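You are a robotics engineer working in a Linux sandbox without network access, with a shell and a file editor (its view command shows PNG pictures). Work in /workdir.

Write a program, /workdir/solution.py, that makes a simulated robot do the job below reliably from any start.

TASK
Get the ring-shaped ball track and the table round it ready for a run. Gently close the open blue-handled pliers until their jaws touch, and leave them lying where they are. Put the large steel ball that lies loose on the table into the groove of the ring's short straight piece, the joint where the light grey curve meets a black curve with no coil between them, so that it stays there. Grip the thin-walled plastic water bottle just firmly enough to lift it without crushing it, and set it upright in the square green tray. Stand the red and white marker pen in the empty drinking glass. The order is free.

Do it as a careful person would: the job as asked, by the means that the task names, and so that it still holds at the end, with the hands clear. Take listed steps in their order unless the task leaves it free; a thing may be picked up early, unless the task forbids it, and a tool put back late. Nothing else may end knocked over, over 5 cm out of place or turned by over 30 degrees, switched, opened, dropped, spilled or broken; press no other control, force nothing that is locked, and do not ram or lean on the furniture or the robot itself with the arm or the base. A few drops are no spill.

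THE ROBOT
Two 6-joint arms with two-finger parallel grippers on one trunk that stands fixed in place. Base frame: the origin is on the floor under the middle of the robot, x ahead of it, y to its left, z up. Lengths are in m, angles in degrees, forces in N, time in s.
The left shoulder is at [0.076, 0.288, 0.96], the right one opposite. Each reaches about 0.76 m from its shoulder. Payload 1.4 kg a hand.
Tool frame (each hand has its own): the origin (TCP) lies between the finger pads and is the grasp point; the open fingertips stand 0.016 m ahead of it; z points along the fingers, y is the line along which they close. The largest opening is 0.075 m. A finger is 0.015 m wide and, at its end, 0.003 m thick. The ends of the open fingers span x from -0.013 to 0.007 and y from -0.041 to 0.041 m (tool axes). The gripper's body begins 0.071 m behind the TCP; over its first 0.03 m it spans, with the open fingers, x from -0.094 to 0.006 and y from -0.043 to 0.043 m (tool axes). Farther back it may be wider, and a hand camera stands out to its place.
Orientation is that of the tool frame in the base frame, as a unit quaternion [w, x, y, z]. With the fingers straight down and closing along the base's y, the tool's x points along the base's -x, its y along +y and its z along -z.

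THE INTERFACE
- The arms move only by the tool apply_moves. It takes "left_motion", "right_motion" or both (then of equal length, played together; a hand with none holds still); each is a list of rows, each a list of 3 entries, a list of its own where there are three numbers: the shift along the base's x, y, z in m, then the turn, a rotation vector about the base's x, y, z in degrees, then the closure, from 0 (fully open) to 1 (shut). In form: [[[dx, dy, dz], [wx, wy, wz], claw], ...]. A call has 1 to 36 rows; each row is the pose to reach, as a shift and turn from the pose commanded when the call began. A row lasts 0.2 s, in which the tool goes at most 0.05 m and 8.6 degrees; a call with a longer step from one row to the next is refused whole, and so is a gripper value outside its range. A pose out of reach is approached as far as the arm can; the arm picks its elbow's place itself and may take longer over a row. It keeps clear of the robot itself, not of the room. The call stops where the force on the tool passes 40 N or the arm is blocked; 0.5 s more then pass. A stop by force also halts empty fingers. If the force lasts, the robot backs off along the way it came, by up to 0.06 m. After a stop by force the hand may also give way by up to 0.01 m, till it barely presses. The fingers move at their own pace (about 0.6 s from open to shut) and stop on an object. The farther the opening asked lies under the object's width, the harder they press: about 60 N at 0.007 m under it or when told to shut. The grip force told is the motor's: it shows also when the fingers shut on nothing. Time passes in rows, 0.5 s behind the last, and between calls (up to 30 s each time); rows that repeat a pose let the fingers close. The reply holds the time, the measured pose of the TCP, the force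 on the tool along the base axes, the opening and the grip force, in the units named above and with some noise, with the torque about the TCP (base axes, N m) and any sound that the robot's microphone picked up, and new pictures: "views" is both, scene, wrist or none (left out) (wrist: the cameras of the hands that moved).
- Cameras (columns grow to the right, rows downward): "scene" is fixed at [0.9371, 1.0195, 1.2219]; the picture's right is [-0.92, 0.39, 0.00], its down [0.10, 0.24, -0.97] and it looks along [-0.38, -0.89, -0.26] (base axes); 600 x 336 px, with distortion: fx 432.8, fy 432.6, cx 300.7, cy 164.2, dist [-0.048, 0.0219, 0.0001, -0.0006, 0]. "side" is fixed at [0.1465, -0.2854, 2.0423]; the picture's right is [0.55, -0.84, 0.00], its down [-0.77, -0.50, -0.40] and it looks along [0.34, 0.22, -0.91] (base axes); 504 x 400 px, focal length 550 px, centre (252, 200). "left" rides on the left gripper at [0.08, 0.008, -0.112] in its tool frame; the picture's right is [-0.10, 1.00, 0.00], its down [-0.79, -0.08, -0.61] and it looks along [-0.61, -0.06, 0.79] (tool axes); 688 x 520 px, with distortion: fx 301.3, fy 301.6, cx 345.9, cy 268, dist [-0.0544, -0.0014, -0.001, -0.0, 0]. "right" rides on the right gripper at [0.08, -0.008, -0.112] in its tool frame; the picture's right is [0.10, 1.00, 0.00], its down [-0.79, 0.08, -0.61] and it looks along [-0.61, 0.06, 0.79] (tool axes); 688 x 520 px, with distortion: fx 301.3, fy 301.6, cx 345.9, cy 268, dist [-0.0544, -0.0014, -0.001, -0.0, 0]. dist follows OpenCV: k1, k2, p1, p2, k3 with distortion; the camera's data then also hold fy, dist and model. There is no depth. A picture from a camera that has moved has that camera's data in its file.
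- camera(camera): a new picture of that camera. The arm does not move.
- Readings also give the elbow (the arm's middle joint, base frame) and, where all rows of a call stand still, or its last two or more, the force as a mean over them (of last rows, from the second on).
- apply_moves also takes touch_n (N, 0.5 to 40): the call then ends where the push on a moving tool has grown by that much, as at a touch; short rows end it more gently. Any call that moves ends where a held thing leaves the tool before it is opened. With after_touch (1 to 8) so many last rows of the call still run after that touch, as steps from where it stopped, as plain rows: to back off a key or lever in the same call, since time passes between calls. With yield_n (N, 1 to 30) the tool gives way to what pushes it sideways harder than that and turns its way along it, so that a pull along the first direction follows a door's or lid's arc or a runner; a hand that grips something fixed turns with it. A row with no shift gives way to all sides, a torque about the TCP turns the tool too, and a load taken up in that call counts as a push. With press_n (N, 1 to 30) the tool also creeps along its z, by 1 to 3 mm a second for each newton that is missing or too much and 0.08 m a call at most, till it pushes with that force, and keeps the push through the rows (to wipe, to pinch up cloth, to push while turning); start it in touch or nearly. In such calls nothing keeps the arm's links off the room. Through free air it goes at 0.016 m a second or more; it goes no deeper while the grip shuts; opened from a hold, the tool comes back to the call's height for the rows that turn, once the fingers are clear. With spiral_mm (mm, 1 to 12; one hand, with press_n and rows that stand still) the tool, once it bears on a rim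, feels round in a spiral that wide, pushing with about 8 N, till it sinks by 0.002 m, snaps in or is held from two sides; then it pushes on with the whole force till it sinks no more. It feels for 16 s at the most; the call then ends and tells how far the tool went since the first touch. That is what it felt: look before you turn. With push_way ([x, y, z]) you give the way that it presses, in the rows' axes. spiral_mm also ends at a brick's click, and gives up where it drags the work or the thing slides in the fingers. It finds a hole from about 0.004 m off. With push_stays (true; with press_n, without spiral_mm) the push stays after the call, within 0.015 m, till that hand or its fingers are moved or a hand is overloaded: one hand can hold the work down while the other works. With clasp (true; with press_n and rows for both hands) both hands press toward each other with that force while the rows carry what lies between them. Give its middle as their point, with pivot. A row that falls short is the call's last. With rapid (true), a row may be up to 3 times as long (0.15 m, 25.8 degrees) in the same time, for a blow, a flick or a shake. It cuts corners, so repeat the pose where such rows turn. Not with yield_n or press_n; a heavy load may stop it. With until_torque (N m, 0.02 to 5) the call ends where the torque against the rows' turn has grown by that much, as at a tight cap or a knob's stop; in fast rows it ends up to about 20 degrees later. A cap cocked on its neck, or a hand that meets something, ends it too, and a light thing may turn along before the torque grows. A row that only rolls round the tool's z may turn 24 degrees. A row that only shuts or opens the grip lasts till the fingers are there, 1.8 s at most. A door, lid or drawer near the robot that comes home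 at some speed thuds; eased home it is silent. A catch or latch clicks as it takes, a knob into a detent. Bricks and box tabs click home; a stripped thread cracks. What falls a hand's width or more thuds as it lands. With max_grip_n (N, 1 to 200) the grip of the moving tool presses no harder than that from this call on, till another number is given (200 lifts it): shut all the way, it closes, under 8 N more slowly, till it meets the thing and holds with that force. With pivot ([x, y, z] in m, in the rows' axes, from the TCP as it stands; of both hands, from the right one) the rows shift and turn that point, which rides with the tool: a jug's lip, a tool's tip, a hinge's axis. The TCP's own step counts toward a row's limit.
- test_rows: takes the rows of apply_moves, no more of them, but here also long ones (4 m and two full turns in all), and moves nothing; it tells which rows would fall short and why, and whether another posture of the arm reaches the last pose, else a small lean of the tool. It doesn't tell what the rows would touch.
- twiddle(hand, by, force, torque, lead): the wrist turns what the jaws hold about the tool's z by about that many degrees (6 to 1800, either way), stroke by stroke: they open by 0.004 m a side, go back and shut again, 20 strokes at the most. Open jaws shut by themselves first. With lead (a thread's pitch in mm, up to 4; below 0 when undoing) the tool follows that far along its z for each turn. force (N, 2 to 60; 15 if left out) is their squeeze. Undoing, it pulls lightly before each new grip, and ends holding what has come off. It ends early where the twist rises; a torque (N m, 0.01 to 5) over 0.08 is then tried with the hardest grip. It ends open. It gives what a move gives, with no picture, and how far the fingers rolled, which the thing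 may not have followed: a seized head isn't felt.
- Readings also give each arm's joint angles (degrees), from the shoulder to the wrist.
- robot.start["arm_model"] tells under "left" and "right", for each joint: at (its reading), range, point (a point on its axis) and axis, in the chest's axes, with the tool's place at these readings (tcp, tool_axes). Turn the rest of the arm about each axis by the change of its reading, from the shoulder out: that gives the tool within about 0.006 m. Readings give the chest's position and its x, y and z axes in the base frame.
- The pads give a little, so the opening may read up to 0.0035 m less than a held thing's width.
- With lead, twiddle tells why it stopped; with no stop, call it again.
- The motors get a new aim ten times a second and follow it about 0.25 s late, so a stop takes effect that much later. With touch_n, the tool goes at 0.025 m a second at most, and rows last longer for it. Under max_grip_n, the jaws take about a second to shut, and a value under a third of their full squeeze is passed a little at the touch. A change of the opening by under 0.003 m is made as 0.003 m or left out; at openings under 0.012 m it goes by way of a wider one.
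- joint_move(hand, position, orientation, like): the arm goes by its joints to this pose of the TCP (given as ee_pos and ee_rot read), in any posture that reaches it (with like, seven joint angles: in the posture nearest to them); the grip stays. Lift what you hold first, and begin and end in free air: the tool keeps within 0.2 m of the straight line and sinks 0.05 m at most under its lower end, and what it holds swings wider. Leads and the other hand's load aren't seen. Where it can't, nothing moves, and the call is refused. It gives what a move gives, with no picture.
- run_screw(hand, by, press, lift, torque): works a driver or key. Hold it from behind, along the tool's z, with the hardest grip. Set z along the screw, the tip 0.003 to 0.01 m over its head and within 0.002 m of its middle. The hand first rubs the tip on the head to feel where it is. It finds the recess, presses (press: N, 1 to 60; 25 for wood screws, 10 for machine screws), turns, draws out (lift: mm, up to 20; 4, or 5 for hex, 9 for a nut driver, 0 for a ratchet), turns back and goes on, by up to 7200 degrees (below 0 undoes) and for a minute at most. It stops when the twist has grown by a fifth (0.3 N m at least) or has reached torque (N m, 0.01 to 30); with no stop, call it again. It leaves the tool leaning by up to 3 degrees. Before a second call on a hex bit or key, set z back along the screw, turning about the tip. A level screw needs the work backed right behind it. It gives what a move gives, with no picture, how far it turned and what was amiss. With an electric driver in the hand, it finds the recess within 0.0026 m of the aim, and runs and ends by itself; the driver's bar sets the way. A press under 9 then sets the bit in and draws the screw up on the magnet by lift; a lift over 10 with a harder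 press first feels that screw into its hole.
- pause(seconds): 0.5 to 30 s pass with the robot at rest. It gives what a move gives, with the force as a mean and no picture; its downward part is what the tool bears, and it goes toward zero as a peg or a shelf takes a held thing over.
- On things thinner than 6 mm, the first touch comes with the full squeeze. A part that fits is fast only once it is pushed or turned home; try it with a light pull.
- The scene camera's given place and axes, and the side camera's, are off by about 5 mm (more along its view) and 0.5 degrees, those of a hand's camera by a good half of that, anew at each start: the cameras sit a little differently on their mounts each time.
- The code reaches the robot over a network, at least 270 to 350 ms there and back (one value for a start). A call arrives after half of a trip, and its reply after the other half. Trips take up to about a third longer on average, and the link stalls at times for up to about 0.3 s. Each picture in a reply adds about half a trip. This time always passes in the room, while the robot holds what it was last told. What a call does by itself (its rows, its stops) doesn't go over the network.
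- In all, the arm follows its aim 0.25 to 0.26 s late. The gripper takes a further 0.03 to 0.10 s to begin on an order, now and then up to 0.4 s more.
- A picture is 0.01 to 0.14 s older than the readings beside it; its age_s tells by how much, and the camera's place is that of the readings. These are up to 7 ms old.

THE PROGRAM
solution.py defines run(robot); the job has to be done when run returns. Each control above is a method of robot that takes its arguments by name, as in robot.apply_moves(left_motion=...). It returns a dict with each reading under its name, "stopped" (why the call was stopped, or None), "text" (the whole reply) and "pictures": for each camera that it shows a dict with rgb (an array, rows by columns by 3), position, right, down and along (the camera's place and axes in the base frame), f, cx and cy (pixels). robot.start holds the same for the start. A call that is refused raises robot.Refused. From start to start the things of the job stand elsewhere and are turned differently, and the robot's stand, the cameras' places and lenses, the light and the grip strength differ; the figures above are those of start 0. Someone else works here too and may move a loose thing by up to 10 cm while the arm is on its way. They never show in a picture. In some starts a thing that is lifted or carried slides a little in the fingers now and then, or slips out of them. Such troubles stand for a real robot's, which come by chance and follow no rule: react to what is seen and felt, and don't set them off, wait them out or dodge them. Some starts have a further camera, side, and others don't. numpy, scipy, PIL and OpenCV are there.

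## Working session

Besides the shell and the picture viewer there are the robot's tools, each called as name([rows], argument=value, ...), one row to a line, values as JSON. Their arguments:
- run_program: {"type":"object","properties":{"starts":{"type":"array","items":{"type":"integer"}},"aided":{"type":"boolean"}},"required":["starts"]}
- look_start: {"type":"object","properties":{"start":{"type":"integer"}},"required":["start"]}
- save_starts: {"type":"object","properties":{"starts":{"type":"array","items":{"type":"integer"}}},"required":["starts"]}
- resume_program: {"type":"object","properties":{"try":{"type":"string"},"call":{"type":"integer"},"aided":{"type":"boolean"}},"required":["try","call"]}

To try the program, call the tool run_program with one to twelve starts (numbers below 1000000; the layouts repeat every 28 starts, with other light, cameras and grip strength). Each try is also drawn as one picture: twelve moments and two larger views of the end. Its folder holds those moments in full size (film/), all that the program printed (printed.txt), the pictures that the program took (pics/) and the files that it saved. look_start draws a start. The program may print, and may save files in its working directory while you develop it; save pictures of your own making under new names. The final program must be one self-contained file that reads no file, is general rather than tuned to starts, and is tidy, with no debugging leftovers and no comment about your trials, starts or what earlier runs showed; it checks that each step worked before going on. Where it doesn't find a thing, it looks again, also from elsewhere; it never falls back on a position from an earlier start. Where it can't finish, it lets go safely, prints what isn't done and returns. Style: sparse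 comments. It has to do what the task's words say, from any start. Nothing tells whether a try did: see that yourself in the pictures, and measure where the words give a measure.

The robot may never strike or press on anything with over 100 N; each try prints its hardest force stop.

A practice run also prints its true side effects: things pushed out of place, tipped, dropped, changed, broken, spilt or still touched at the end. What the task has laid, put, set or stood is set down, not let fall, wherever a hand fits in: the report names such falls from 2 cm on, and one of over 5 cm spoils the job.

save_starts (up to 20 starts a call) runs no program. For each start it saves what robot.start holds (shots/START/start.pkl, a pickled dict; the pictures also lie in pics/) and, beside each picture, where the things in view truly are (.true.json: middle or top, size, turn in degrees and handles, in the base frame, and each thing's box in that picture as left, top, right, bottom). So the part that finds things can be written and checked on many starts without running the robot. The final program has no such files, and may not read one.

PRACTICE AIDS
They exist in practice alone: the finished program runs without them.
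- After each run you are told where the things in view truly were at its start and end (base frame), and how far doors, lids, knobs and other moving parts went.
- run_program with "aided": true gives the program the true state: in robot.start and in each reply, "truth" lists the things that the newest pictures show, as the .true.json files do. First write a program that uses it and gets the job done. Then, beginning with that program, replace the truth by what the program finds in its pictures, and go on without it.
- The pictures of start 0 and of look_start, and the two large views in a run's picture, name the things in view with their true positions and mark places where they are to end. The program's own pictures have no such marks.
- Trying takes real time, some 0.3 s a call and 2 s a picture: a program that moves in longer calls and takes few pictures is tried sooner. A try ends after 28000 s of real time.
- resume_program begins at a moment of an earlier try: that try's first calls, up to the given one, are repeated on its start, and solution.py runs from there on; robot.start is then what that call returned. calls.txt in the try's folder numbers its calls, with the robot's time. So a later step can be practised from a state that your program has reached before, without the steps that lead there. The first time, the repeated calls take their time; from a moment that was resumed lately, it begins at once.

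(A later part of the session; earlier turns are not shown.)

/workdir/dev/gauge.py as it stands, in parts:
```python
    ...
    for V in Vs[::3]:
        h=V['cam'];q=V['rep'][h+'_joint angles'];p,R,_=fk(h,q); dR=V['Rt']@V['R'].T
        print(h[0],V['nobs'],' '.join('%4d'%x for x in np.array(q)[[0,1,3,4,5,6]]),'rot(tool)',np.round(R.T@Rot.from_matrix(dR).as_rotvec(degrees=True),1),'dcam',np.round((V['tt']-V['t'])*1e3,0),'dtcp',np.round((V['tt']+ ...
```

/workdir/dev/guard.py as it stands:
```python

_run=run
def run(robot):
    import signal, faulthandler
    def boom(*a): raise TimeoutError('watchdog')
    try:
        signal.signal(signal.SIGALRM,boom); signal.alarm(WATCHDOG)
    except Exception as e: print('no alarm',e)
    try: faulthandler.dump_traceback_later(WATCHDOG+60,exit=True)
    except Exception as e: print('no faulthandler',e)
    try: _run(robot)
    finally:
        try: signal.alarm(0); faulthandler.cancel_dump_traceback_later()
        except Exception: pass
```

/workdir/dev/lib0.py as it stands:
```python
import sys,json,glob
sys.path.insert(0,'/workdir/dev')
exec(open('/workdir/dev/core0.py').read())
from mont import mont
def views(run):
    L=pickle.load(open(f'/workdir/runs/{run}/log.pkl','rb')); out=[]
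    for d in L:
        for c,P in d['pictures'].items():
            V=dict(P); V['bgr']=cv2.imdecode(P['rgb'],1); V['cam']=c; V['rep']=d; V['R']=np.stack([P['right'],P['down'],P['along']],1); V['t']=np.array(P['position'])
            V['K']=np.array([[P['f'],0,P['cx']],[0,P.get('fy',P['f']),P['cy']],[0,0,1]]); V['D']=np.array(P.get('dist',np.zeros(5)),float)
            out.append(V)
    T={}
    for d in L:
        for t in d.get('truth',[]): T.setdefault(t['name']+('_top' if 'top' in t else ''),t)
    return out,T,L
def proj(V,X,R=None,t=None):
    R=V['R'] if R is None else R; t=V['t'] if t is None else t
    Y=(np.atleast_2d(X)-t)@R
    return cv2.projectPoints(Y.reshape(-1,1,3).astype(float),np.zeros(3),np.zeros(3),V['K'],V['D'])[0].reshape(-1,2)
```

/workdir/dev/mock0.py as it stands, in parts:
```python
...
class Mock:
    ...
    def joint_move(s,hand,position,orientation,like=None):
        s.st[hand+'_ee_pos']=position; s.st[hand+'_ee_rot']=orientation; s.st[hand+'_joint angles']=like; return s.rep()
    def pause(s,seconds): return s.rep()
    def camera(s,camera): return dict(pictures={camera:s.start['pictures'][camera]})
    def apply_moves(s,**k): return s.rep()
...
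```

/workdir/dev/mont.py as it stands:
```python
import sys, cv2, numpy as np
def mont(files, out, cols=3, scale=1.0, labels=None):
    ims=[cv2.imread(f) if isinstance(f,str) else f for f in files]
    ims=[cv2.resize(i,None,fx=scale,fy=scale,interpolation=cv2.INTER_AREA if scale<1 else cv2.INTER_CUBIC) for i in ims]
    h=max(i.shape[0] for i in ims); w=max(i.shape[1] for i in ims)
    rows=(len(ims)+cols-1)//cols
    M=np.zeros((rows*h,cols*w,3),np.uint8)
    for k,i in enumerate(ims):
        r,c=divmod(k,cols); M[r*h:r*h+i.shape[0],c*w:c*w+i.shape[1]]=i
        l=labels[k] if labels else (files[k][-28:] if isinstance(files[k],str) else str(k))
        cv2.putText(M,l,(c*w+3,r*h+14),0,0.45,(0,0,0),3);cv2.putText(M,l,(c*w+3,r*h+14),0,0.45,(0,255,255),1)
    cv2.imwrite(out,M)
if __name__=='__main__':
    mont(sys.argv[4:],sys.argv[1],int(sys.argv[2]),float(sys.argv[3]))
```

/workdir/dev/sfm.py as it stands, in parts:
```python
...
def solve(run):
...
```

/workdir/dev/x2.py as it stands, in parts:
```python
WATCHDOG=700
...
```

```bash
cd /workdir
mkdir -p src; cat > src/a_kin.py <<'E'
"""Closes the pliers, seats the ball, stands the pen in the glass and sets the bottle in the tray."""
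from dataclasses import dataclass, field
from itertools import combinations, product

import cv2
import numpy as np
from scipy.optimize import least_squares
from scipy.spatial.transform import Rotation

HANDS = ("left", "right")
SIDE = {"left": 1.0, "right": -1.0}
UP = np.array([0.0, 0.0, 1.0])


class Failed(Exception):
    """A step did not work out."""


def unit(v):
    return v / np.maximum(np.linalg.norm(v, axis=-1, keepdims=True), 1e-12)


def norm(v):
    return np.linalg.norm(v, axis=-1)


def turn(axis, degrees):
    a = np.radians(np.asarray(degrees, float))
    i, j = (axis + 1) % 3, (axis + 2) % 3
    m = np.zeros(a.shape + (3, 3))
    m[..., axis, axis] = 1
    m[..., i, i] = m[..., j, j] = np.cos(a)
    m[..., j, i] = np.sin(a)
    m[..., i, j] = -np.sin(a)
    return m


def level(degrees):
    return turn(2, degrees)[..., 0]


def bearing(v):
    return np.degrees(np.arctan2(v[..., 1], v[..., 0]))


def rotvec(m):
    return Rotation.from_matrix(m).as_rotvec()


def rotmat(v):
    return Rotation.from_rotvec(v).as_matrix()


def grid(*axes):
    return np.array(list(product(*axes)), float)


# ---------------------------------------------------------------- kinematics

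# Joints, in degrees: yaw, shoulder, elbow, wrist pitch, wrist swing, roll.
LOWER = np.array([-148.0, -88, 13.8, -88, -88, -118])
UPPER = np.array([148.0, 118, 175, 88, 88, 118])
UPPER_ARM = np.array([0, 0, 0.264])
FOREARM = np.array([0.245, 0, 0.06])
WRIST = np.array([0, 0, -0.074])
TOOL = np.array([0.044, 0, 0.1663])
SHOULDER = np.array([0.02, 0, 0])
FINGERS_DOWN = np.diag([-1.0, 1, -1])


def arm_base(hand):
    return np.array([0.06, 0.3 * SIDE[hand], 0.96])


def from_reading(hand, r):
    s = SIDE[hand]
    return np.array([-s * r[0], r[1], r[3], r[4], s * (r[5] - 90), s * r[6]])


def to_reading(hand, q):
    s = SIDE[hand]
    return [float(a) for a in (-s * q[0], q[1], 0, q[2], q[3], 90 + s * q[4], s * q[5])]


def links(hand, q):
    """Origin and axes of the upper arm, forearm, wrist and tool."""
    yaw, shoulder, elbow, pitch, swing, roll = np.moveaxis(np.asarray(q, float), -1, 0)
    base = turn(2, yaw)
    r1 = base @ turn(1, shoulder)
    r2 = base @ turn(1, shoulder + elbow - 90)
    r3 = base @ turn(1, shoulder + elbow + pitch - 180)
    r4 = r3 @ turn(0, swing) @ turn(2, roll) @ FINGERS_DOWN
    p1 = arm_base(hand) + base @ SHOULDER
    p2 = p1 + r1 @ UPPER_ARM
    p3 = p2 + r2 @ FOREARM
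    return (p1, r1), (p2, r2), (p3, r3), (p3 + r3 @ WRIST + r4 @ TOOL, r4)


def forward(hand, q):
    return links(hand, q)[3]


def inverse(hand, p, r):
    """Elbow-up joint angles for tool poses; NaN where out of reach."""
    w = p - r @ TOOL - arm_base(hand)
    yaw = bearing(w)
    m = turn(2, -yaw) @ r @ FINGERS_DOWN
    lean = np.arctan2(m[..., 0, 2], m[..., 2, 2])
    lean = np.where(lean > np.pi / 2, lean - 2 * np.pi, lean)
    swing = -np.arcsin(np.clip(m[..., 1, 2], -1, 1))
    roll = np.arctan2(m[..., 1, 0], m[..., 1, 1])
    out = norm(w[..., :2]) - SHOULDER[0] - WRIST[2] * np.sin(lean)
    up = w[..., 2] - WRIST[2] * np.cos(lean)
    a, b = norm(UPPER_ARM), norm(FOREARM)
    cosine = (out**2 + up**2 - a * a - b * b) / (2 * a * b)
    bend = np.arccos(np.where(np.abs(cosine) <= 1, cosine, np.nan))
    shoulder = np.arctan2(out, up) - np.arctan2(b * np.sin(bend), a + b * np.cos(bend))
    elbow = bend + np.arctan2(FOREARM[2], FOREARM[0])
    rest = np.stack([shoulder, elbow, lean + np.pi - shoulder - elbow, swing, roll], -1)
    return np.concatenate([yaw[..., None], np.degrees(rest)], -1)


def tool_axes(heading, tilt, roll=0.0, swing=0.0):
    """Fingers tilted from straight down toward the heading."""
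    return turn(2, heading) @ turn(1, -np.asarray(tilt)) @ turn(0, swing) @ turn(2, roll) @ FINGERS_DOWN
E
cat > src/b_cal.py <<'E'


# ---------------------------------------------------------------- cameras and calibration

CAMERA_AT = {h: np.array([0.08, 0.008 * SIDE[h], -0.1112]) for h in HANDS}
# Per arm: six joint offsets (degrees), then the camera mount's turn (degrees) and shift (mm).
ARM_SPREAD = np.array([1.2, 0.8, 0.8, 2.0, 1.5, 3.5, 0.3, 0.3, 0.3, 2.0, 2.0, 2.0])
PICTURE_SPREAD = np.array([0.0015] * 3 + [0.0005] * 3)


class View:
    """A hand camera's picture with the pose it was taken from."""

    def __init__(self, hand, picture, reading):
        self.hand = hand
        self.rgb = np.ascontiguousarray(picture["rgb"])
        self.size = self.rgb.shape[1::-1]
        self.focal = np.array([picture["f"], picture.get("fy", picture["f"])])
        self.centre = np.array([picture["cx"], picture["cy"]])
        self.dist = np.array(picture.get("dist", np.zeros(5)), float)
        self.joints = from_reading(hand, reading[hand + "_joint angles"])
        self.gap = reading[hand + "_finger_gap"]
        self.read_at = np.array(picture["position"], float)
        self.read_axes = rotmat(rotvec(np.stack([picture[k] for k in ("right", "down", "along")], 1)))
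        self.at, self.axes = self.read_at, self.read_axes
        self.cache = {}

    def pose_with(self, errors):
        p0, r0 = forward(self.hand, self.joints)
        p1, r1 = forward(self.hand, self.joints + errors[:6])
        at = p1 + r1 @ (r0.T @ (self.read_at - p0) + errors[9:] / 1000)
        return at, r1 @ rotmat(np.radians(errors[6:9])) @ r0.T @ self.read_axes

    def pixels(self, local):
        depth = np.maximum(local[..., 2], 1e-4)
        x, y = local[..., 0] / depth, local[..., 1] / depth
        k1, k2, p1, p2, k3 = self.dist
        r2 = np.minimum(x * x + y * y, 3.2)
        gain = 1 + r2 * (k1 + r2 * (k2 + r2 * k3))
        u = x * gain + 2 * p1 * x * y + p2 * (r2 + 2 * x * x)
        v = y * gain + 2 * p2 * x * y + p1 * (r2 + 2 * y * y)
        pixels = np.stack([u, v], -1) * self.focal + self.centre
        return np.where((x * x + y * y < 3.2)[..., None], pixels, -999.0)

    def project(self, points):
        return self.pixels((points - self.at) @ self.axes)

    def local_rays(self, pixels):
        matrix = np.array([[self.focal[0], 0, self.centre[0]], [0, self.focal[1], self.centre[1]], [0, 0, 1]])
        flat = cv2.undistortPoints(np.asarray(pixels, float).reshape(-1, 1, 2), matrix, self.dist)[:, 0]
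        return unit(np.c_[flat, np.ones(len(flat))])

    def layer(self, make):
        if make not in self.cache:
            self.cache[make] = make(self)
        return self.cache[make]


def unhidden(view):
    m = np.full((520, 688), 1, np.uint8)
    if view.hand == 'right':
        pl = [(260,205),(80,380),(150,520),(520,520),(565,385),(420,222),(405,240),(405,405),(340,405),(340,365),(250,365),(275,220)]
    else:
        pl = [(262,218),(118,372),(170,520),(560,520),(606,380),(425,205),(410,220),(428,360),(345,360),(345,400),(285,400),(282,235)]
    cv2.fillPoly(m, [np.array(pl, np.int32)], 0)
    return cv2.erode(m, np.ones((17, 17), np.uint8))


def features(view):
    grey = cv2.GaussianBlur(cv2.cvtColor(view.rgb, cv2.COLOR_RGB2GRAY), (0, 0), 0.7)
    grey = cv2.createCLAHE(3, (6, 6)).apply(grey)
    sift = cv2.SIFT_create(2500, 3, 0.02, 10, 1.6, True)
    points, codes = sift.detectAndCompute(grey, view.layer(unhidden))
    if len(points) < 8:
        return np.zeros((0, 3)), np.zeros((0, 128), np.float32)
    return view.local_rays([p.pt for p in points]), np.sqrt(codes / codes.sum(1, keepdims=True))


def match(a, b, gate):
    """Rays to the same spots in two views, sought within gate radians of the epipolar plane."""
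    (rays_a, codes_a), (rays_b, codes_b) = a.layer(features), b.layer(features)
    if min(len(rays_a), len(rays_b)) < 8 or norm(b.at - a.at) < 0.02:
        return rays_a[:0], rays_b[:0]
    base = unit(b.at - a.at)
    da, db = (rays_a @ a.axes.T).astype(np.float32), (rays_b @ b.axes.T).astype(np.float32)
    likeness = codes_a @ codes_b.T
    likeness[np.abs(unit(np.cross(base, da)).astype(np.float32) @ db.T) > gate] = 0
    likeness[(da @ base)[:, None] < (db @ base)[None] - gate] = 0
    rows, best = np.arange(len(da)), likeness.argmax(1)
    first = likeness[rows, best]
    mutual = first >= likeness.max(0)[best]
    likeness[rows, best] = 0
    keep = mutual & (first > 0.9) & (1 - first < 0.6 * (1 - likeness.max(1)))
    return rays_a[keep], rays_b[best[keep]]


class Calibration:
    """Joint offsets and camera mounts that make the survey pictures agree with one another."""

    def __init__(self):
        self.errors = {h: np.zeros(12) for h in HANDS}
        self.table = None
        self.support = 0

    def place(self, view):
        view.at, view.axes = view.pose_with(self.errors[view.hand])
        return view

    def fit(self, views):
        spread = np.r_[ARM_SPREAD, ARM_SPREAD, np.tile(PICTURE_SPREAD, len(views))]
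        x = np.zeros(len(spread))
        self._apply(views, x)
        for gate, scales in ((0.15, np.geomspace(20, 1, 16)), (0.008, np.geomspace(2, 0.7, 6))):
            found = [(i, j, *match(views[i], views[j], gate)) for i, j in combinations(range(len(views)), 2)]
            found = [pair for pair in found if len(pair[2]) >= 6]
            for scale in scales:
                slopes = [self._slope(views, k, x) for k in range(len(views))]
                normal, pull = np.diag(spread**-2.0), x / spread**2
                for i, j, rays_a, rays_b in found:
                    miss, slope = self._epipolar(views[i], views[j], rays_a, rays_b)
                    weight = 1 / (1 + (miss / scale) ** 2) ** 2 / scale**2
                    both = np.r_[slopes[i], slopes[j]]
                    normal += both.T @ (slope.T * weight @ slope) @ both
                    pull += both.T @ (slope.T @ (weight * miss))
                x = x - np.linalg.solve(normal, pull)
                self._apply(views, x)
        self._measure_table(views, found)

    def _apply(self, views, x):
        self.errors = dict(zip(HANDS, x[:24].reshape(2, 12)))
        for view, own in zip(views, x[24:].reshape(-1, 6)):
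            self.place(view)
            view.axes, view.at = rotmat(own[:3]) @ view.axes, view.at + own[3:]

    def _slope(self, views, k, x):
        view, slope = views[k], np.zeros((6, len(x)))
        errors = self.errors[view.hand]
        at, axes = view.pose_with(errors)
        for n, step in enumerate(np.eye(12) * 0.01):
            at2, axes2 = view.pose_with(errors + step)
            slope[:, 12 * HANDS.index(view.hand) + n] = np.r_[rotvec(axes2 @ axes.T), at2 - at] / 0.01
        slope[:, 24 + 6 * k:30 + 6 * k] = np.eye(6)
        return slope

    @staticmethod
    def _epipolar(a, b, rays_a, rays_b):
        da, db, base = rays_a @ a.axes.T, rays_b @ b.axes.T, b.at - a.at
        across_a, across_b, normal = np.cross(db, base), np.cross(base, da), np.cross(da, db)
        gain = a.focal[0] / np.maximum(np.hypot(norm(across_a), norm(across_b)), 0.2 * norm(base))
        slope = np.c_[np.cross(da, across_a), -normal, np.cross(db, across_b), normal]
        return normal @ base * gain, slope * gain[:, None]

    def _measure_table(self, views, found):
        spots = [np.zeros((0, 3))]
        for i, j, rays_a, rays_b in found:
            a, b = views[i], views[j]
            da, db = rays_a @ a.axes.T, rays_b @ b.axes.T
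            normal = np.cross(da, db)
            good = (np.abs(self._epipolar(a, b, rays_a, rays_b)[0]) < 0.8) & (norm(normal) > 0.2)
            depth = np.sum(np.cross(b.at - a.at, db) * normal, 1)[good] / norm(normal[good]) ** 2
            spots.append((a.at + da[good] * depth[:, None])[(depth > 0.1) & (depth < 0.8)])
        self.spots = np.concatenate(spots)
        heights = self.spots[:, 2]
        levels = np.arange(0.6, 0.9, 0.0005)
        votes = np.exp(-0.5 * ((heights[None] - levels[:, None]) / 0.0015) ** 2).sum(1)
        self.table, self.support = levels[votes.argmax()], votes.max()
E
cat > dev/lib.py <<'E'
import sys,glob,pickle,json,time,os
sys.path.insert(0,'/workdir/dev')
from mont import mont
for _f in sorted(glob.glob('/workdir/src/*.py')): exec(compile(open(_f).read(),_f,'exec'))
np.set_printoptions(precision=4,suppress=True,linewidth=170)
def load(run):
    L=pickle.load(open(f'/workdir/runs/{run}/log.pkl','rb')); out=[]; T={}
    for d in L:
        for c,P in d['pictures'].items():
            if c in HANDS:
                P=dict(P); P['rgb']=cv2.imdecode(P['rgb'],1)[...,::-1]; v=View(c,P,d); v.tag=d['tag']; v.rep=d; out.append(v)
        for t in d.get('truth',[]): T.setdefault(t['name']+('_top' if 'top' in t else ''),t)
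    return out,T,L
E
cat > dev/t_cal.py <<'E'
exec(open('/workdir/dev/lib.py').read())
rng=np.random.default_rng(0)
for run in sys.argv[1:]:
    Vs,T,L=load(run); Vs=[v for v in Vs if v.tag=='view']
    t=time.time(); C=Calibration(); C.fit(Vs); print(run,'all',C.table,C.support,time.time()-t); [print('  ',np.round(C.errors[h],1)) for h in HANDS]
    pickle.dump((C.errors,[(v.at,v.axes) for v in Vs]),open(f'/workdir/dev/{run}.cal','wb'))
    S=C.spots[np.abs(C.spots[:,2]-C.table)<0.004]; print('  plane',np.linalg.lstsq(np.c_[S[:,:2]-[0.6,0],np.ones(len(S))],S[:,2],rcond=None)[0])
    for k in range(3):
        sub=[v for h in HANDS for v in rng.choice([v for v in Vs if v.hand==h and v.read_at[2]>1.0],6,replace=False)]
        t=time.time(); D=Calibration(); D.fit(sub); print(' sub',round(D.table,4),round(D.support),round(time.time()-t,1),end=' ')
        for h in HANDS:
            q=inverse(h,np.array([0.58,0.0,0.76]),tool_axes(-30*SIDE[h],35)); print(np.round((forward(h,q+D.errors[h][:6])[0]-forward(h,q+C.errors[h][:6])[0])*1e3,1),np.round(D.errors[h][9:]-C.errors[h][9:],1),end=' ')
        print()
E
export OMP_NUM_THREADS=1 OPENBLAS_NUM_THREADS=1; (timeout 400 python3 dev/t_cal.py 005_start0 > /tmp/s0.txt 2>&1 &) ; timeout 400 python3 dev/t_cal.py 005_start1; sleep 8; cat /tmp/s0.txt
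```

```text
005_start1 all 0.7479999999999837 2501.745557488237 24.1142520904541
   [ 1.6  0.4  0.2  2.7 -0.3  0.8  0.  -0.4 -0.  -2.9  0.2  1.2]
   [ 1.1  0.4 -0.2 -0.4  1.2  2.3  0.1 -0.2 -0.1 -3.   1.   3.4]
  plane [-0.0033  0.0034  0.7481]
 sub 0.7515 277 2.6 [ 0.9 -0.6  1.6] [-0.6  0.  -2.8] [1.6 0.3 2.8] [ 0.8 -0.1 -1.3] 
 sub 0.7535 424 2.4 [ 0.6 -2.1  3.6] [-0.8 -0.2 -2.4] [0.8 1.5 5.5] [-0.  -0.2 -1.8] 
 sub 0.749 327 2.5 [-0.1  0.3 -0.7] [-0.2 -0.2 -2.5] [-0.4  1.   0.7] [ 0.1 -0.  -1.7] 
005_start0 all 0.7429999999999842 3031.021461617527 25.89907217025757
   [ 1.1  1.   0.7  0.5 -0.3  6.2 -0.1 -0.2 -0.1 -0.8  0.2 -2.9]
   [ 1.   0.5  0.8 -2.  -1.2 -2.8  0.3 -0.1 -0.1 -3.1  3.7  2.3]
  plane [-0.0079  0.0006  0.7428]
 sub 0.745 393 2.8 [-0.6 -3.5  2.2] [-0.2  0.5  1. ] [ 0.8 -2.9  2.3] [-0.  -0.4 -0.4] 
 sub 0.745 491 3.2 [-0.8 -3.1  3. ] [-0.6  0.2  1.3] [ 0.3 -2.3  3.4] [-0.4 -0.5 -0.3] 
 sub 0.7445 333 3.0 [-0.8 -4.3  2.3] [-0.1  0.   1.6] [ 0.3 -2.9  1.8] [-0.3 -0.1  0. ] 
```

```bash
cd /workdir; python3 - <<'E'
exec(open('/workdir/dev/lib.py').read())
ims=[]
for run in('005_start0',):
    Vs,T,L=load(run)
    for h in HANDS:
        m=np.percentile([v.rgb for v in Vs if v.hand==h][:8],80,axis=0).astype(np.uint8)
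        im=cv2.resize(cv2.convertScaleAbs(m[180:520,60:630,::-1],alpha=1.5),None,fx=2,fy=2,interpolation=cv2.INTER_CUBIC)
        for x in range(100,630,50): cv2.line(im,((x-60)*2,0),((x-60)*2,8),(0,0,255)); cv2.putText(im,str(x),((x-60)*2-10,40),0,0.4,(0,0,255))
        for y in range(200,520,50): cv2.line(im,(0,(y-180)*2),(8,(y-180)*2),(0,0,255)); cv2.putText(im,str(y),(10,(y-180)*2+4),0,0.4,(0,0,255))
        ims.append(im)
mont(ims,'/tmp/a.png',1,1)
E
```

```text
(no output)
```

View /tmp/a.png

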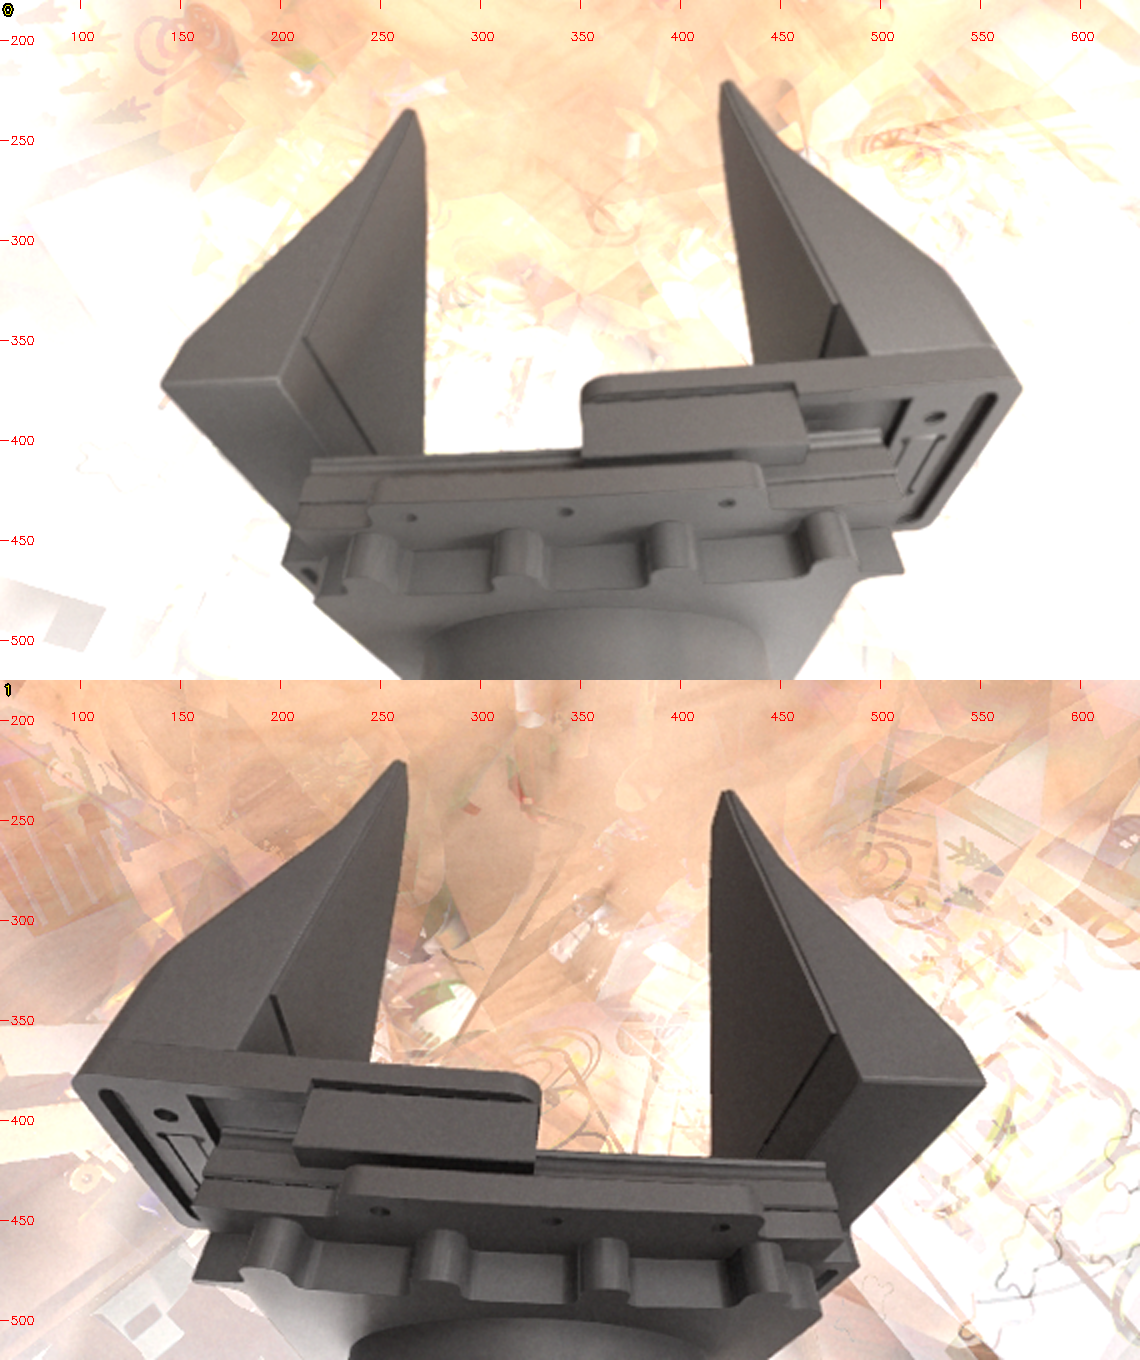

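```bash
cd /workdir; cat > dev/t_tip.py <<'E'
exec(open('/workdir/dev/lib.py').read())
def tips(view,rgb):
    grey=cv2.GaussianBlur(rgb.max(2).astype(np.float32),(0,0),0.5); out=[]
    for y in(-0.039,0.039):
        u=view.pixels((np.array([0.005,y,0.016])-CAMERA_AT[view.hand])@view.mount); x0,y0=np.round(u).astype(int)-[28,24]
        p=cv2.resize(grey[y0:y0+56,x0:x0+56],None,fx=4,fy=4,interpolation=cv2.INTER_CUBIC)
        cut=(np.percentile(p[-24:],15)+np.median(p[:100]))/2
        n,l,st,_=cv2.connectedComponentsWithStats((p<cut).astype(np.uint8)); k=np.bincount(l[-1],minlength=n)[1:]
        if not k.any(): return None
        ys,xs=np.nonzero(l==k.argmax()+1); top=ys<=np.sort(ys)[40]+16
        if top.sum()>900 or ys.min()<3: return None
        out.append((np.array([xs[top].mean(),ys[top].mean()])+0.5)/4-0.5+[x0,y0])
    return np.array(out)
for h in HANDS:
    rows=[]
    for s in range(40):
        d=pickle.load(open(f'/workdir/shots/{s}/start.pkl','rb')); v=View(h,d['pictures'][h],d); R=Rotation.from_quat(d[h+'_ee_rot'],scalar_first=True).as_matrix(); v.mount=R.T@v.axes
        u=tips(v,v.rgb)
        if u is None: continue
        r=v.local_rays(u)@v.mount.T; c=R.T@(v.at-d[h+'_ee_pos'])
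        k=np.linalg.lstsq(np.c_[-r[0],r[1]],[0,0.079,0],rcond=None)[0]
        rows.append(np.r_[(c+(r[0]*k[0]+r[1]*k[1])/2)*1e3,(r[1]*k[1]-r[0]*k[0])*1e3])
    rows=np.array(rows); m=np.median(rows,0); ok=norm(rows-m)<12; print(h,len(rows),ok.sum(),rows[ok].mean(0),rows[ok].std(0))
L=pickle.load(open('/workdir/runs/005_start0/log.pkl','rb'))
print([round(float(norm(np.array(a[a['hand']+'_ee_pos'])-b[a['hand']+'_ee_pos'])*1e3),1) for a,b in zip(L,L[1:]) if b['tag']=='rest'])
E
python3 dev/t_tip.py
cat > dev/t_survey.py <<'E'
exec(open('/workdir/dev/lib.py').read())
rng=np.random.default_rng(1)
d=pickle.load(open(f'/workdir/shots/0/start.pkl','rb'))
G=grid(np.arange(0.33,0.88,0.04),np.arange(-0.32,0.3,0.04),[0.77]); G=G[(G[:,0]+G[:,1]>0.25)&(G[:,0]+G[:,1]<0.95)&(G[:,0]-G[:,1]>0.3)&(G[:,0]-G[:,1]<1.15)]
best={}
for h in HANDS:
    v=View(h,d['pictures'][h],d); R=Rotation.from_quat(d[h+'_ee_rot'],scalar_first=True).as_matrix(); M=R.T@v.axes; free=unhidden(v)
    N=300000; q=rng.uniform([-5,-30,35,-20,-60,-108],[75,70,130,82,60,108],(N,6)); q[:,0]*=-SIDE[h]
    Lk=links(h,q); p,r=Lk[3]
    pts=np.stack([p+r@np.array(x) for x in([0,0.04,0.016],[0,-0.04,0.016],[-0.094,0.065,-0.071],[-0.094,-0.065,-0.071],[0,0.065,-0.071],[0,-0.065,-0.071],[0.1,0,-0.11])]+[Lk[2][0]-[0,0,0.05]],1)
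    ok=(pts[:,:,2].min(1)>1.02)&(pts[:,:,0].min(1)>0.2)&((pts[:,:,1]*SIDE[h]).min(1)>-0.17)
    q,p,r=q[ok],p[ok],r[ok]; at=p+r@CAMERA_AT[h]; ax=r@M; ok=ax[:,2,2]<-0.45; q,at,ax=q[ok][:6000],at[ok][:6000],ax[ok][:6000]
    D=G[None]-at[:,None]; u=np.round(v.pixels(np.einsum('ngi,nij->ngj',D,ax))).astype(int)
    ins=(u[...,0]>15)&(u[...,0]<672)&(u[...,1]>15)&(u[...,1]<505); vis=ins&(free[np.clip(u[...,1],0,519),np.clip(u[...,0],0,687)]>0)
    Q=vis*(-unit(D)[...,2])/norm(D)*0.4; print(h,len(q),vis.mean(1).max())
    def score(k):
        s=np.sort(Q[k],0)[::-1]; cov=(s[0]+s[1]+s[2]).mean()+0.5*Q[k].mean(1).min()*3+np.percentile(s[1],5)
        X=np.c_[q[k][:,[0,1,3,4]]/[18,20,22,22],q[k][:,5]/65]; X=X-X.mean(0)
        return cov+0.08*np.linalg.slogdet(X.T@X+np.eye(5)*0.5)[1]+0.5*min(q[k][:,5].max(),95)/95+0.5*min(-q[k][:,5].min(),95)/95
    k=list(rng.choice(len(q),7)); sc=score(k)
    for it in range(25000):
        k2=list(k); k2[it%7]=rng.integers(len(q)); s2=score(k2)
        if s2>sc: k,sc=k2,s2
    k=sorted(k,key=lambda i:q[i,5]*SIDE[h]); print(sc,'min views',vis[k].sum(0).min())
    for i in k: print(np.round(q[i]).astype(int).tolist(),np.round(at[i],2),round(vis[i].mean(),2))
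E
timeout 300 python3 dev/t_survey.py
```

```text
left 11 8 [ 6.5055  0.5986 14.283  -0.7384 78.8838 -0.504 ] [3.7424 1.2952 2.2756 2.3974 0.3013 1.5907]
right 34 30 [ 5.3011 -0.4185 15.6409 -0.0452 78.998  -0.0259] [2.7261 1.6649 3.595  0.3353 0.0035 0.1977]
[0.9, 0.6, 0.1, 0.7, 0.5, 0.4, 0.2, 0.4, 0.2, 0.6, 0.1, 0.4, 0.3, 0.5, 1.2, 1.8, 0.4, 0.3, 0.6, 0.7, 1.6, 0.7, 1.7, 0.1, 1.0, 2.3, 0.6, 0.0, 1.2, 0.2, 0.2, 0.4, 0.5, 0.4, 0.1, 0.4]
left 6000 0.9605263157894737
4.968812606959869 min views 2
[-61, 28, 57, 63, 25, -107] [ 0.4  -0.04  1.24] 0.72
[-31, 38, 63, 18, -16, -107] [0.62 0.07 1.15] 0.5
[-18, 30, 56, 65, -3, -102] [0.56 0.26 1.16] 0.7
[-46, 46, 42, 50, 45, -88] [0.48 0.05 1.19] 0.71
[-19, 47, 38, 71, -48, 52] [0.4  0.07 1.15] 0.61
[2, -23, 124, 34, -33, 102] [0.29 0.18 1.19] 0.81
[-24, 48, 40, 41, -11, 103] [ 0.52 -0.04  1.15] 0.48
right 6000 0.9605263157894737
5.080770246422631 min views 2
[26, 46, 43, 44, -18, 108] [ 0.61 -0.17  1.18] 0.59
[12, 22, 69, 47, 9, 107] [ 0.57 -0.3   1.18] 0.72
[48, 43, 49, 51, -33, 105] [ 0.5  -0.    1.18] 0.77
[60, 5, 86, 81, -48, 86] [ 0.31 -0.11  1.26] 0.86
[21, 34, 56, 64, 23, -95] [ 0.43 -0.01  1.18] 0.65
[7, 34, 48, 75, 17, -99] [ 0.49 -0.12  1.19] 0.65
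[9, -10, 121, 11, 28, -107] [ 0.33 -0.12  1.18] 0.8
```

```bash
cd /workdir; cat > dev/rec.py <<'E'

import pickle
class Rec:
    def __init__(s,robot):
        s.r=robot; s.Refused=robot.Refused; s.start=robot.start; s.log=[]; s.tag='start'; s.last=robot.start; s.keep('start',{},robot.start)
    def keep(s,name,args,rep):
        if 'left_ee_pos' in rep: s.last=rep
        d={k:v for k,v in s.last.items() if k.startswith(('left_','right_'))}
        d.update({k:v for k,v in rep.items() if k!='pictures'})
        d['pictures']={c:{k:(v if k!='rgb' else cv2.imencode('.png',v[...,::-1])[1]) for k,v in P.items()} for c,P in (rep.get('pictures') or {}).items() if c in HANDS}
        d['tag']=s.tag; d['call']=name; d['args']=args; s.log.append(d); return rep
    def __getattr__(s,name):
        return lambda **k: s.keep(name,k,getattr(s.r,name)(**k))
    def save(s): pickle.dump(s.log,open('log.pkl','wb'))
E
cat > dev/x3.py <<'E'
WATCHDOG=600
np.set_printoptions(precision=2,suppress=True,linewidth=170)
SURVEY=np.array([[60,5,86,81,-48,86],[48,43,49,51,-33,105],[12,22,69,47,9,107],[30,0,95,65,0,0],[35,30,60,75,0,-45],[21,34,56,64,23,-95],[9,-10,121,11,28,-107]],float)
PARK=np.array([-20,0,92,76,0,0.])
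def mir(h,q): return q*np.array([-SIDE[h],1,1,1,-SIDE[h],-SIDE[h]])
def run(robot):
    b=Rec(robot); cmd={}; f=open('out.txt','w')
    def q_of(h): return from_reading(h,b.last[h+'_joint angles'])
    def jm(h,q):
        p,r=forward(h,q); b.joint_move(hand=h,position=p.tolist(),orientation=Rotation.from_matrix(r).as_quat(scalar_first=True).tolist(),like=to_reading(h,q)); cmd[h]=(p,r)
    def rows(h,d,n=1,hold=2,claw=0,tag='',**k):
        R=[[(np.array(d)*min(1,(i+1)/n)).tolist(),[0,0,0],claw] for i in range(n+hold)]
        rep=b.apply_moves(**{h+'_motion':R},**k); cmd[h]=(cmd[h][0]+d,cmd[h][1]); show(h,tag+str(d),rep)
    def show(h,tag,rep):
        print(tag,rep['time'],'dq',inverse(h,*cmd[h])-q_of(h),'dp',(cmd[h][0]-rep[h+'_ee_pos'])*1e3,'z',rep[h+'_ee_pos'][2],'F',rep[h+'_wrist_force'],rep['stopped'],file=f)
    try:
        for h in HANDS: jm(h,mir(h,PARK))
        b.tag='view'
        for h in HANDS:
            for q in SURVEY: jm(h,mir(h,q)); b.camera(camera=h)
            jm(h,mir(h,PARK))
        b.tag='grip'
        jm('right',inverse('right',np.array([0.33,-0.13,1.06]),tool_axes(55,75)))
        for roll,claw in((30,0),(-60,0),(-60,1),(105,1),(105,0)):
            jm('left',inverse('left',np.array([0.40,0.14,0.93]),tool_axes(-25,10,roll))); rows('left',[0,0,0],hold=4,claw=claw); b.camera(camera='right')
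        b.camera(camera='left')
        jm('left',mir('left',PARK)); jm('right',mir('right',SURVEY[3])); b.tag='fric'; h='right'
        ball=np.array([t for t in robot.start['truth'] if t['name']=='large steel ball'][0]['centre'])
        jm(h,inverse(h,np.r_[ball[:2]+[-0.02,-0.045],0.9],tool_axes(35,30))); show(h,'jm',b.last); show(h,'pause',b.pause(seconds=2))
        rows(h,[0,0,-0.04],4,claw=1); show(h,'pause',b.pause(seconds=2))
        for d in [[0,0,-0.002]]*3+[[0,0,0.003]]*7+[[0,0,-0.003]]*7+[[0.003,0,0]]*4+[[-0.003,0,0]]*5: rows(h,d,claw=1)
        show(h,'pause',b.pause(seconds=2))
        rows(h,[0,0,-0.05],10,claw=1,touch_n=4,tag='touch4')
        rows(h,[0,0,0],claw=1,tag='still')
        z=b.last['right_ee_pos'][2]
        rows(h,[0,0,0.745-z],20,claw=1,touch_n=6,tag='touch6'); print(b.last['text'][:200],file=f); b.camera(camera=h)
        rows(h,[0,0,0],claw=1,tag='still'); cmd[h]=(np.array(b.last['right_ee_pos']),cmd[h][1])
        rows(h,[0,0,0.05],4,claw=1,tag='up')
        print(b.test_rows(right_motion=[[[0,0,0.02],[0,0,0],1],[[0.3,0,0.02],[0,0,0],1]])['text'],file=f)
    finally: b.save(); f.close()
E
cat src/a_kin.py dev/rec.py dev/x3.py dev/guard.py > solution.py; python3 - <<'E'
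exec(open('/workdir/solution.py').read())
for h in HANDS:
  S=[PARK]+list(SURVEY)+[PARK]
  for a,b in zip(S,S[1:]):
    q=mir(h,a+(b-a)*np.linspace(0,1,20)[:,None]); p,r=forward(h,q)
    pts=np.stack([p+r@np.array(x) for x in([0,0.04,0.016],[0,-0.04,0.016],[-0.094,0.065,-0.071],[-0.094,-0.065,-0.071],[0.1,0,-0.11])])
    if h=='right': print(pts[...,2].min().round(3),p[-1])
print(inverse('right',np.array([0.33,-0.13,1.06]),tool_axes(55,75)),[inverse('left',np.array([0.40,0.14,0.93]),tool_axes(-25,10,r)) for r in(30,-60,105)])
for z in(0.9,0.75): print(inverse('right',np.array([0.55,0.015,z]),tool_axes(35,30)))
E
```

```text
1.012 [ 0.35 -0.11  1.13]
1.022 [0.54 0.04 1.06]
1.022 [ 0.59 -0.2   1.09]
1.007 [ 0.33 -0.14  1.02]
0.986 [ 0.39 -0.03  1.01]
0.986 [ 0.5  -0.02  1.05]
1.022 [ 0.44 -0.12  1.09]
0.993 [ 0.32 -0.39  1.03]
[ 14.52 -35.02 140.16   4.26  38.84  12.46] [array([-21.92,  22.66,  88.01,  59.34,  -0.53,  26.97]), array([-31.11,  19.6 ,  92.88,  57.58,   1.06, -53.99]), array([-18.01,  12.86, 102.96,  54.25,  -1.21,  98.11])]
[32.55 61.62 31.94 56.46  1.23  2.13]
[32.55 66.8  56.38 26.84  1.23  2.13]
```

run_program(starts=[0], aided=true)

```text
start 0: the program crashed; ended at 63 s after 51 calls; force stops 0; side effects: none; picture: runs/006_start0/film.png
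truly, at the start (base frame, m): pliers handle middle [0.409, -0.009, 0.755], turned to 25.0 degrees (shut 0.0, open 30.0); large steel ball middle [0.569, 0.082, 0.759], turned 27.0 degrees; straight track groove top [0.655, 0.192, 0.791], turned -10.0 degrees; water bottle middle [0.74, -0.22, 0.856], turned -77.0 degrees; pin tray top [0.601, -0.163, 0.752], turned -135.0 degrees; marker pen middle [0.638, -0.028, 0.759], turned 108.0 degrees; rinsing glass middle [0.769, 0.03, 0.796], turned -38.0 degrees; pin tray middle [0.601, -0.163, 0.76], turned -135.0 degrees; long-nose pliers middle [0.446, 0.021, 0.755], turned -45.0 degrees; lid middle [0.74, -0.22, 0.96], turned -78.0 degrees; speckled track curve middle [0.554, 0.266, 0.787], turned -135.0 degrees
truly, at the end (base frame, m): pliers handle middle [0.409, -0.009, 0.755], turned to 25.0 degrees (shut 0.0, open 30.0); large steel ball middle [0.569, 0.082, 0.759], turned 27.0 degrees; straight track groove top [0.655, 0.192, 0.791], turned -10.0 degrees; water bottle middle [0.74, -0.22, 0.856], turned -77.0 degrees; pin tray top [0.601, -0.163, 0.752], turned -135.0 degrees; marker pen middle [0.638, -0.028, 0.759], turned 108.0 degrees; rinsing glass middle [0.769, 0.03, 0.796], turned -38.0 degrees; coil lead middle [0.483, 0.424, 0.796]; steel ball middle [0.514, 0.376, 0.798], turned -135.0 degrees; taped coil middle [0.517, 0.4, 0.789], turned -98.0 degrees; long-nose pliers middle [0.446, 0.021, 0.755], turned -45.0 degrees; sensor wire middle [0.581, 0.379, 0.792]; sensor wire middle [0.581, 0.366, 0.791]; speckled track curve middle [0.554, 0.266, 0.787], turned -135.0 degrees; sensor wire middle [0.46, 0.597, 0.754]; sensor wire middle [0.468, 0.597, 0.755]
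truly, parts that move: pliers handle turns from 0 (shut) to 30 (open) degrees: 25 at the start, 25 to 25 on the way, 25 at the end
  r = _umath_linalg.det(a, signature=signature)
Traceback (most recent call last):
  File "solution.py", line 190, in run
    try: _run(robot)
         ~~~~^^^^^^^
  File "solution.py", line 168, in run
    jm(h,inverse(h,np.r_[ball[:2]+[-0.02,-0.045],0.9],tool_axes(35,30))); show(h,'jm',b.last); show(h,'pause',b.pause(seconds=2))
    ~~^^^^^^^^^^^^^^^^^^^^^^^^^^^^^^^^^^^^^^^^^^^^^^^^^^^^^^^^^^^^^^^^^^
  File "solution.py", line 149, in jm
    p,r=forward(h,q); b.joint_move(hand=h,position=p.tolist(),orientation=Rotation.from_matrix(r).as_quat(scalar_first=True).tolist(),like=to_reading(h,q)); cmd[h]=(p,r)
                                                                          ~~~~~~~~~~~~~~~~~~~~^^^
  File "scipy/spatial/transform/_rotation.pyx", line 1159, in scipy.spatial.transform._rotation.Rotation.from_matrix
numpy.linalg.LinAlgError: SVD did not converge
```

```bash
cd /workdir; cat runs/006_start0/out.txt | sed 's/  */ /g'
```

```text
[0, 0, 0] 42.1 dq [ 0.08 0.66 -0.19 0.24 0.37 0.37] dp [ 0.5 1.1 -3.6] z 0.9336 F [-3.0, 0.9, -0.6] None
[0, 0, 0] 46.1 dq [-0.11 -0.9 0.48 -0.32 0.16 -0.29] dp [-0.2 -0.2 3.5] z 0.9265 F [4.0, -2.1, 1.2] None
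[0, 0, 0] 50.0 dq [-0.21 -0.5 -0.12 0.08 0.16 0.01] dp [ 0.2 -0.7 3.4] z 0.9266 F [2.3, -1.3, -1.2] None
[0, 0, 0] 54.5 dq [ 0.19 -0.84 0.56 -0.45 -0.31 0.21] dp [0.2 0.7 2.9] z 0.9271 F [2.5, -0.3, 0.4] None
[0, 0, 0] 58.4 dq [ 0.19 -0.44 0.06 0.05 -0.21 0.21] dp [0.4 0.6 2.7] z 0.9273 F [2.4, -0.8, -1.1] None
```

```bash
cd /workdir; python3 - <<'E'
s=open('dev/x3.py').read()
a=s.index("        b.tag='view'"); b=s.index("        jm('left',mir('left',PARK)); jm('right'")
s=s[:a]+s[b:]
s=s.replace("0.9],tool_axes(35,30)","0.89],tool_axes(35,35)")
open('dev/x4.py','w').write(s)
exec(open('/workdir/dev/lib.py').read())
print(inverse('right',np.array([0.549,0.037,0.89]),tool_axes(35,35)))
Vs,T,L=load('006_start0'); S=[v for v in Vs if v.tag=='view']; C=Calibration(); C.fit(S); print(C.table,C.support); [print(np.round(C.errors[h],1)) for h in HANDS]
ims=[]
for v in Vs:
    if v.tag=='grip' and v.hand=='right':
        C.place(v); q=from_reading('left',v.rep['left_joint angles'])+C.errors['left'][:6]; p,r=forward('left',q); k=2.6
        im=cv2.resize(cv2.convertScaleAbs(v.rgb[0:260,220:480,::-1],alpha=1.6),None,fx=k,fy=k,interpolation=cv2.INTER_CUBIC)
        def pt(x,c): cv2.circle(im,tuple(np.round((v.project(p+r@np.array(x))-[220,0]+0.5)*k).astype(int)),2,c,-1)
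        for x in([0,0,0],CAMERA_AT['left'],-TOOL): pt(x,(0,0,255))
        for x in grid([-0.094,0.006],[-0.043,0.043],[-0.071,-0.101]): pt(x,(0,255,0))
        for x in grid([-0.013,0.007],[-0.041,0.041],[0.016]): pt(x,(255,0,0))
        ims.append(im)
mont([ims[i] for i in(0,1,2,4)],'/tmp/a.png',2,1)
E
cat src/a_kin.py dev/rec.py dev/x4.py dev/guard.py > solution.py
```

```text
[34.5257 56.413  45.9768 42.6111  0.272   0.3885]
0.7469999999999838 578.2548561203299
[ 1.   1.1 -0.3  1.4 -0.5  6.2 -0.2 -0.3 -0.1 -1.1  0.9 -2.3]
[ 0.9  1.  -0.5 -1.1 -1.2 -3.   0.3 -0.2 -0.1 -3.   2.8  0.2]
```

run_program(starts=[0], aided=true)

```text
start 0: the program ran to its end; ended at 65 s after 42 calls; force stops 0; side effects: none; picture: runs/007_start0/film.png
truly, at the start (base frame, m): pliers handle middle [0.409, -0.009, 0.755], turned to 25.0 degrees (shut 0.0, open 30.0); large steel ball middle [0.569, 0.082, 0.759], turned 27.0 degrees; straight track groove top [0.655, 0.192, 0.791], turned -10.0 degrees; water bottle middle [0.74, -0.22, 0.856], turned -77.0 degrees; pin tray top [0.601, -0.163, 0.752], turned -135.0 degrees; marker pen middle [0.638, -0.028, 0.759], turned 108.0 degrees; rinsing glass middle [0.769, 0.03, 0.796], turned -38.0 degrees; pin tray middle [0.601, -0.163, 0.76], turned -135.0 degrees; long-nose pliers middle [0.446, 0.021, 0.755], turned -45.0 degrees; lid middle [0.74, -0.22, 0.96], turned -78.0 degrees; speckled track curve middle [0.554, 0.266, 0.787], turned -135.0 degrees
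truly, at the end (base frame, m): pliers handle middle [0.409, -0.009, 0.755], turned to 25.0 degrees (shut 0.0, open 30.0); large steel ball middle [0.569, 0.082, 0.759], turned 27.0 degrees; straight track groove top [0.655, 0.192, 0.791], turned -10.0 degrees; water bottle middle [0.74, -0.22, 0.856], turned -77.0 degrees; pin tray top [0.601, -0.163, 0.752], turned -135.0 degrees; marker pen middle [0.638, -0.028, 0.759], turned 108.0 degrees; rinsing glass middle [0.769, 0.03, 0.796], turned -38.0 degrees; long-nose pliers middle [0.446, 0.021, 0.755], turned -45.0 degrees; straight track piece middle [0.654, 0.187, 0.781], turned -10.0 degrees; pin tray middle [0.601, -0.163, 0.76], turned -135.0 degrees; speckled track curve middle [0.554, 0.266, 0.787], turned -135.0 degrees; coil lead middle [0.483, 0.424, 0.796]; steel ball middle [0.514, 0.376, 0.798], turned -135.0 degrees; taped coil middle [0.517, 0.4, 0.789], turned -98.0 degrees; silver track curve middle [0.773, 0.227, 0.786], turned -135.0 degrees; lid middle [0.74, -0.22, 0.96], turned -78.0 degrees
truly, parts that move: pliers handle turns from 0 (shut) to 30 (open) degrees: 25 at the start, 25 to 25 on the way, 25 at the end
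```

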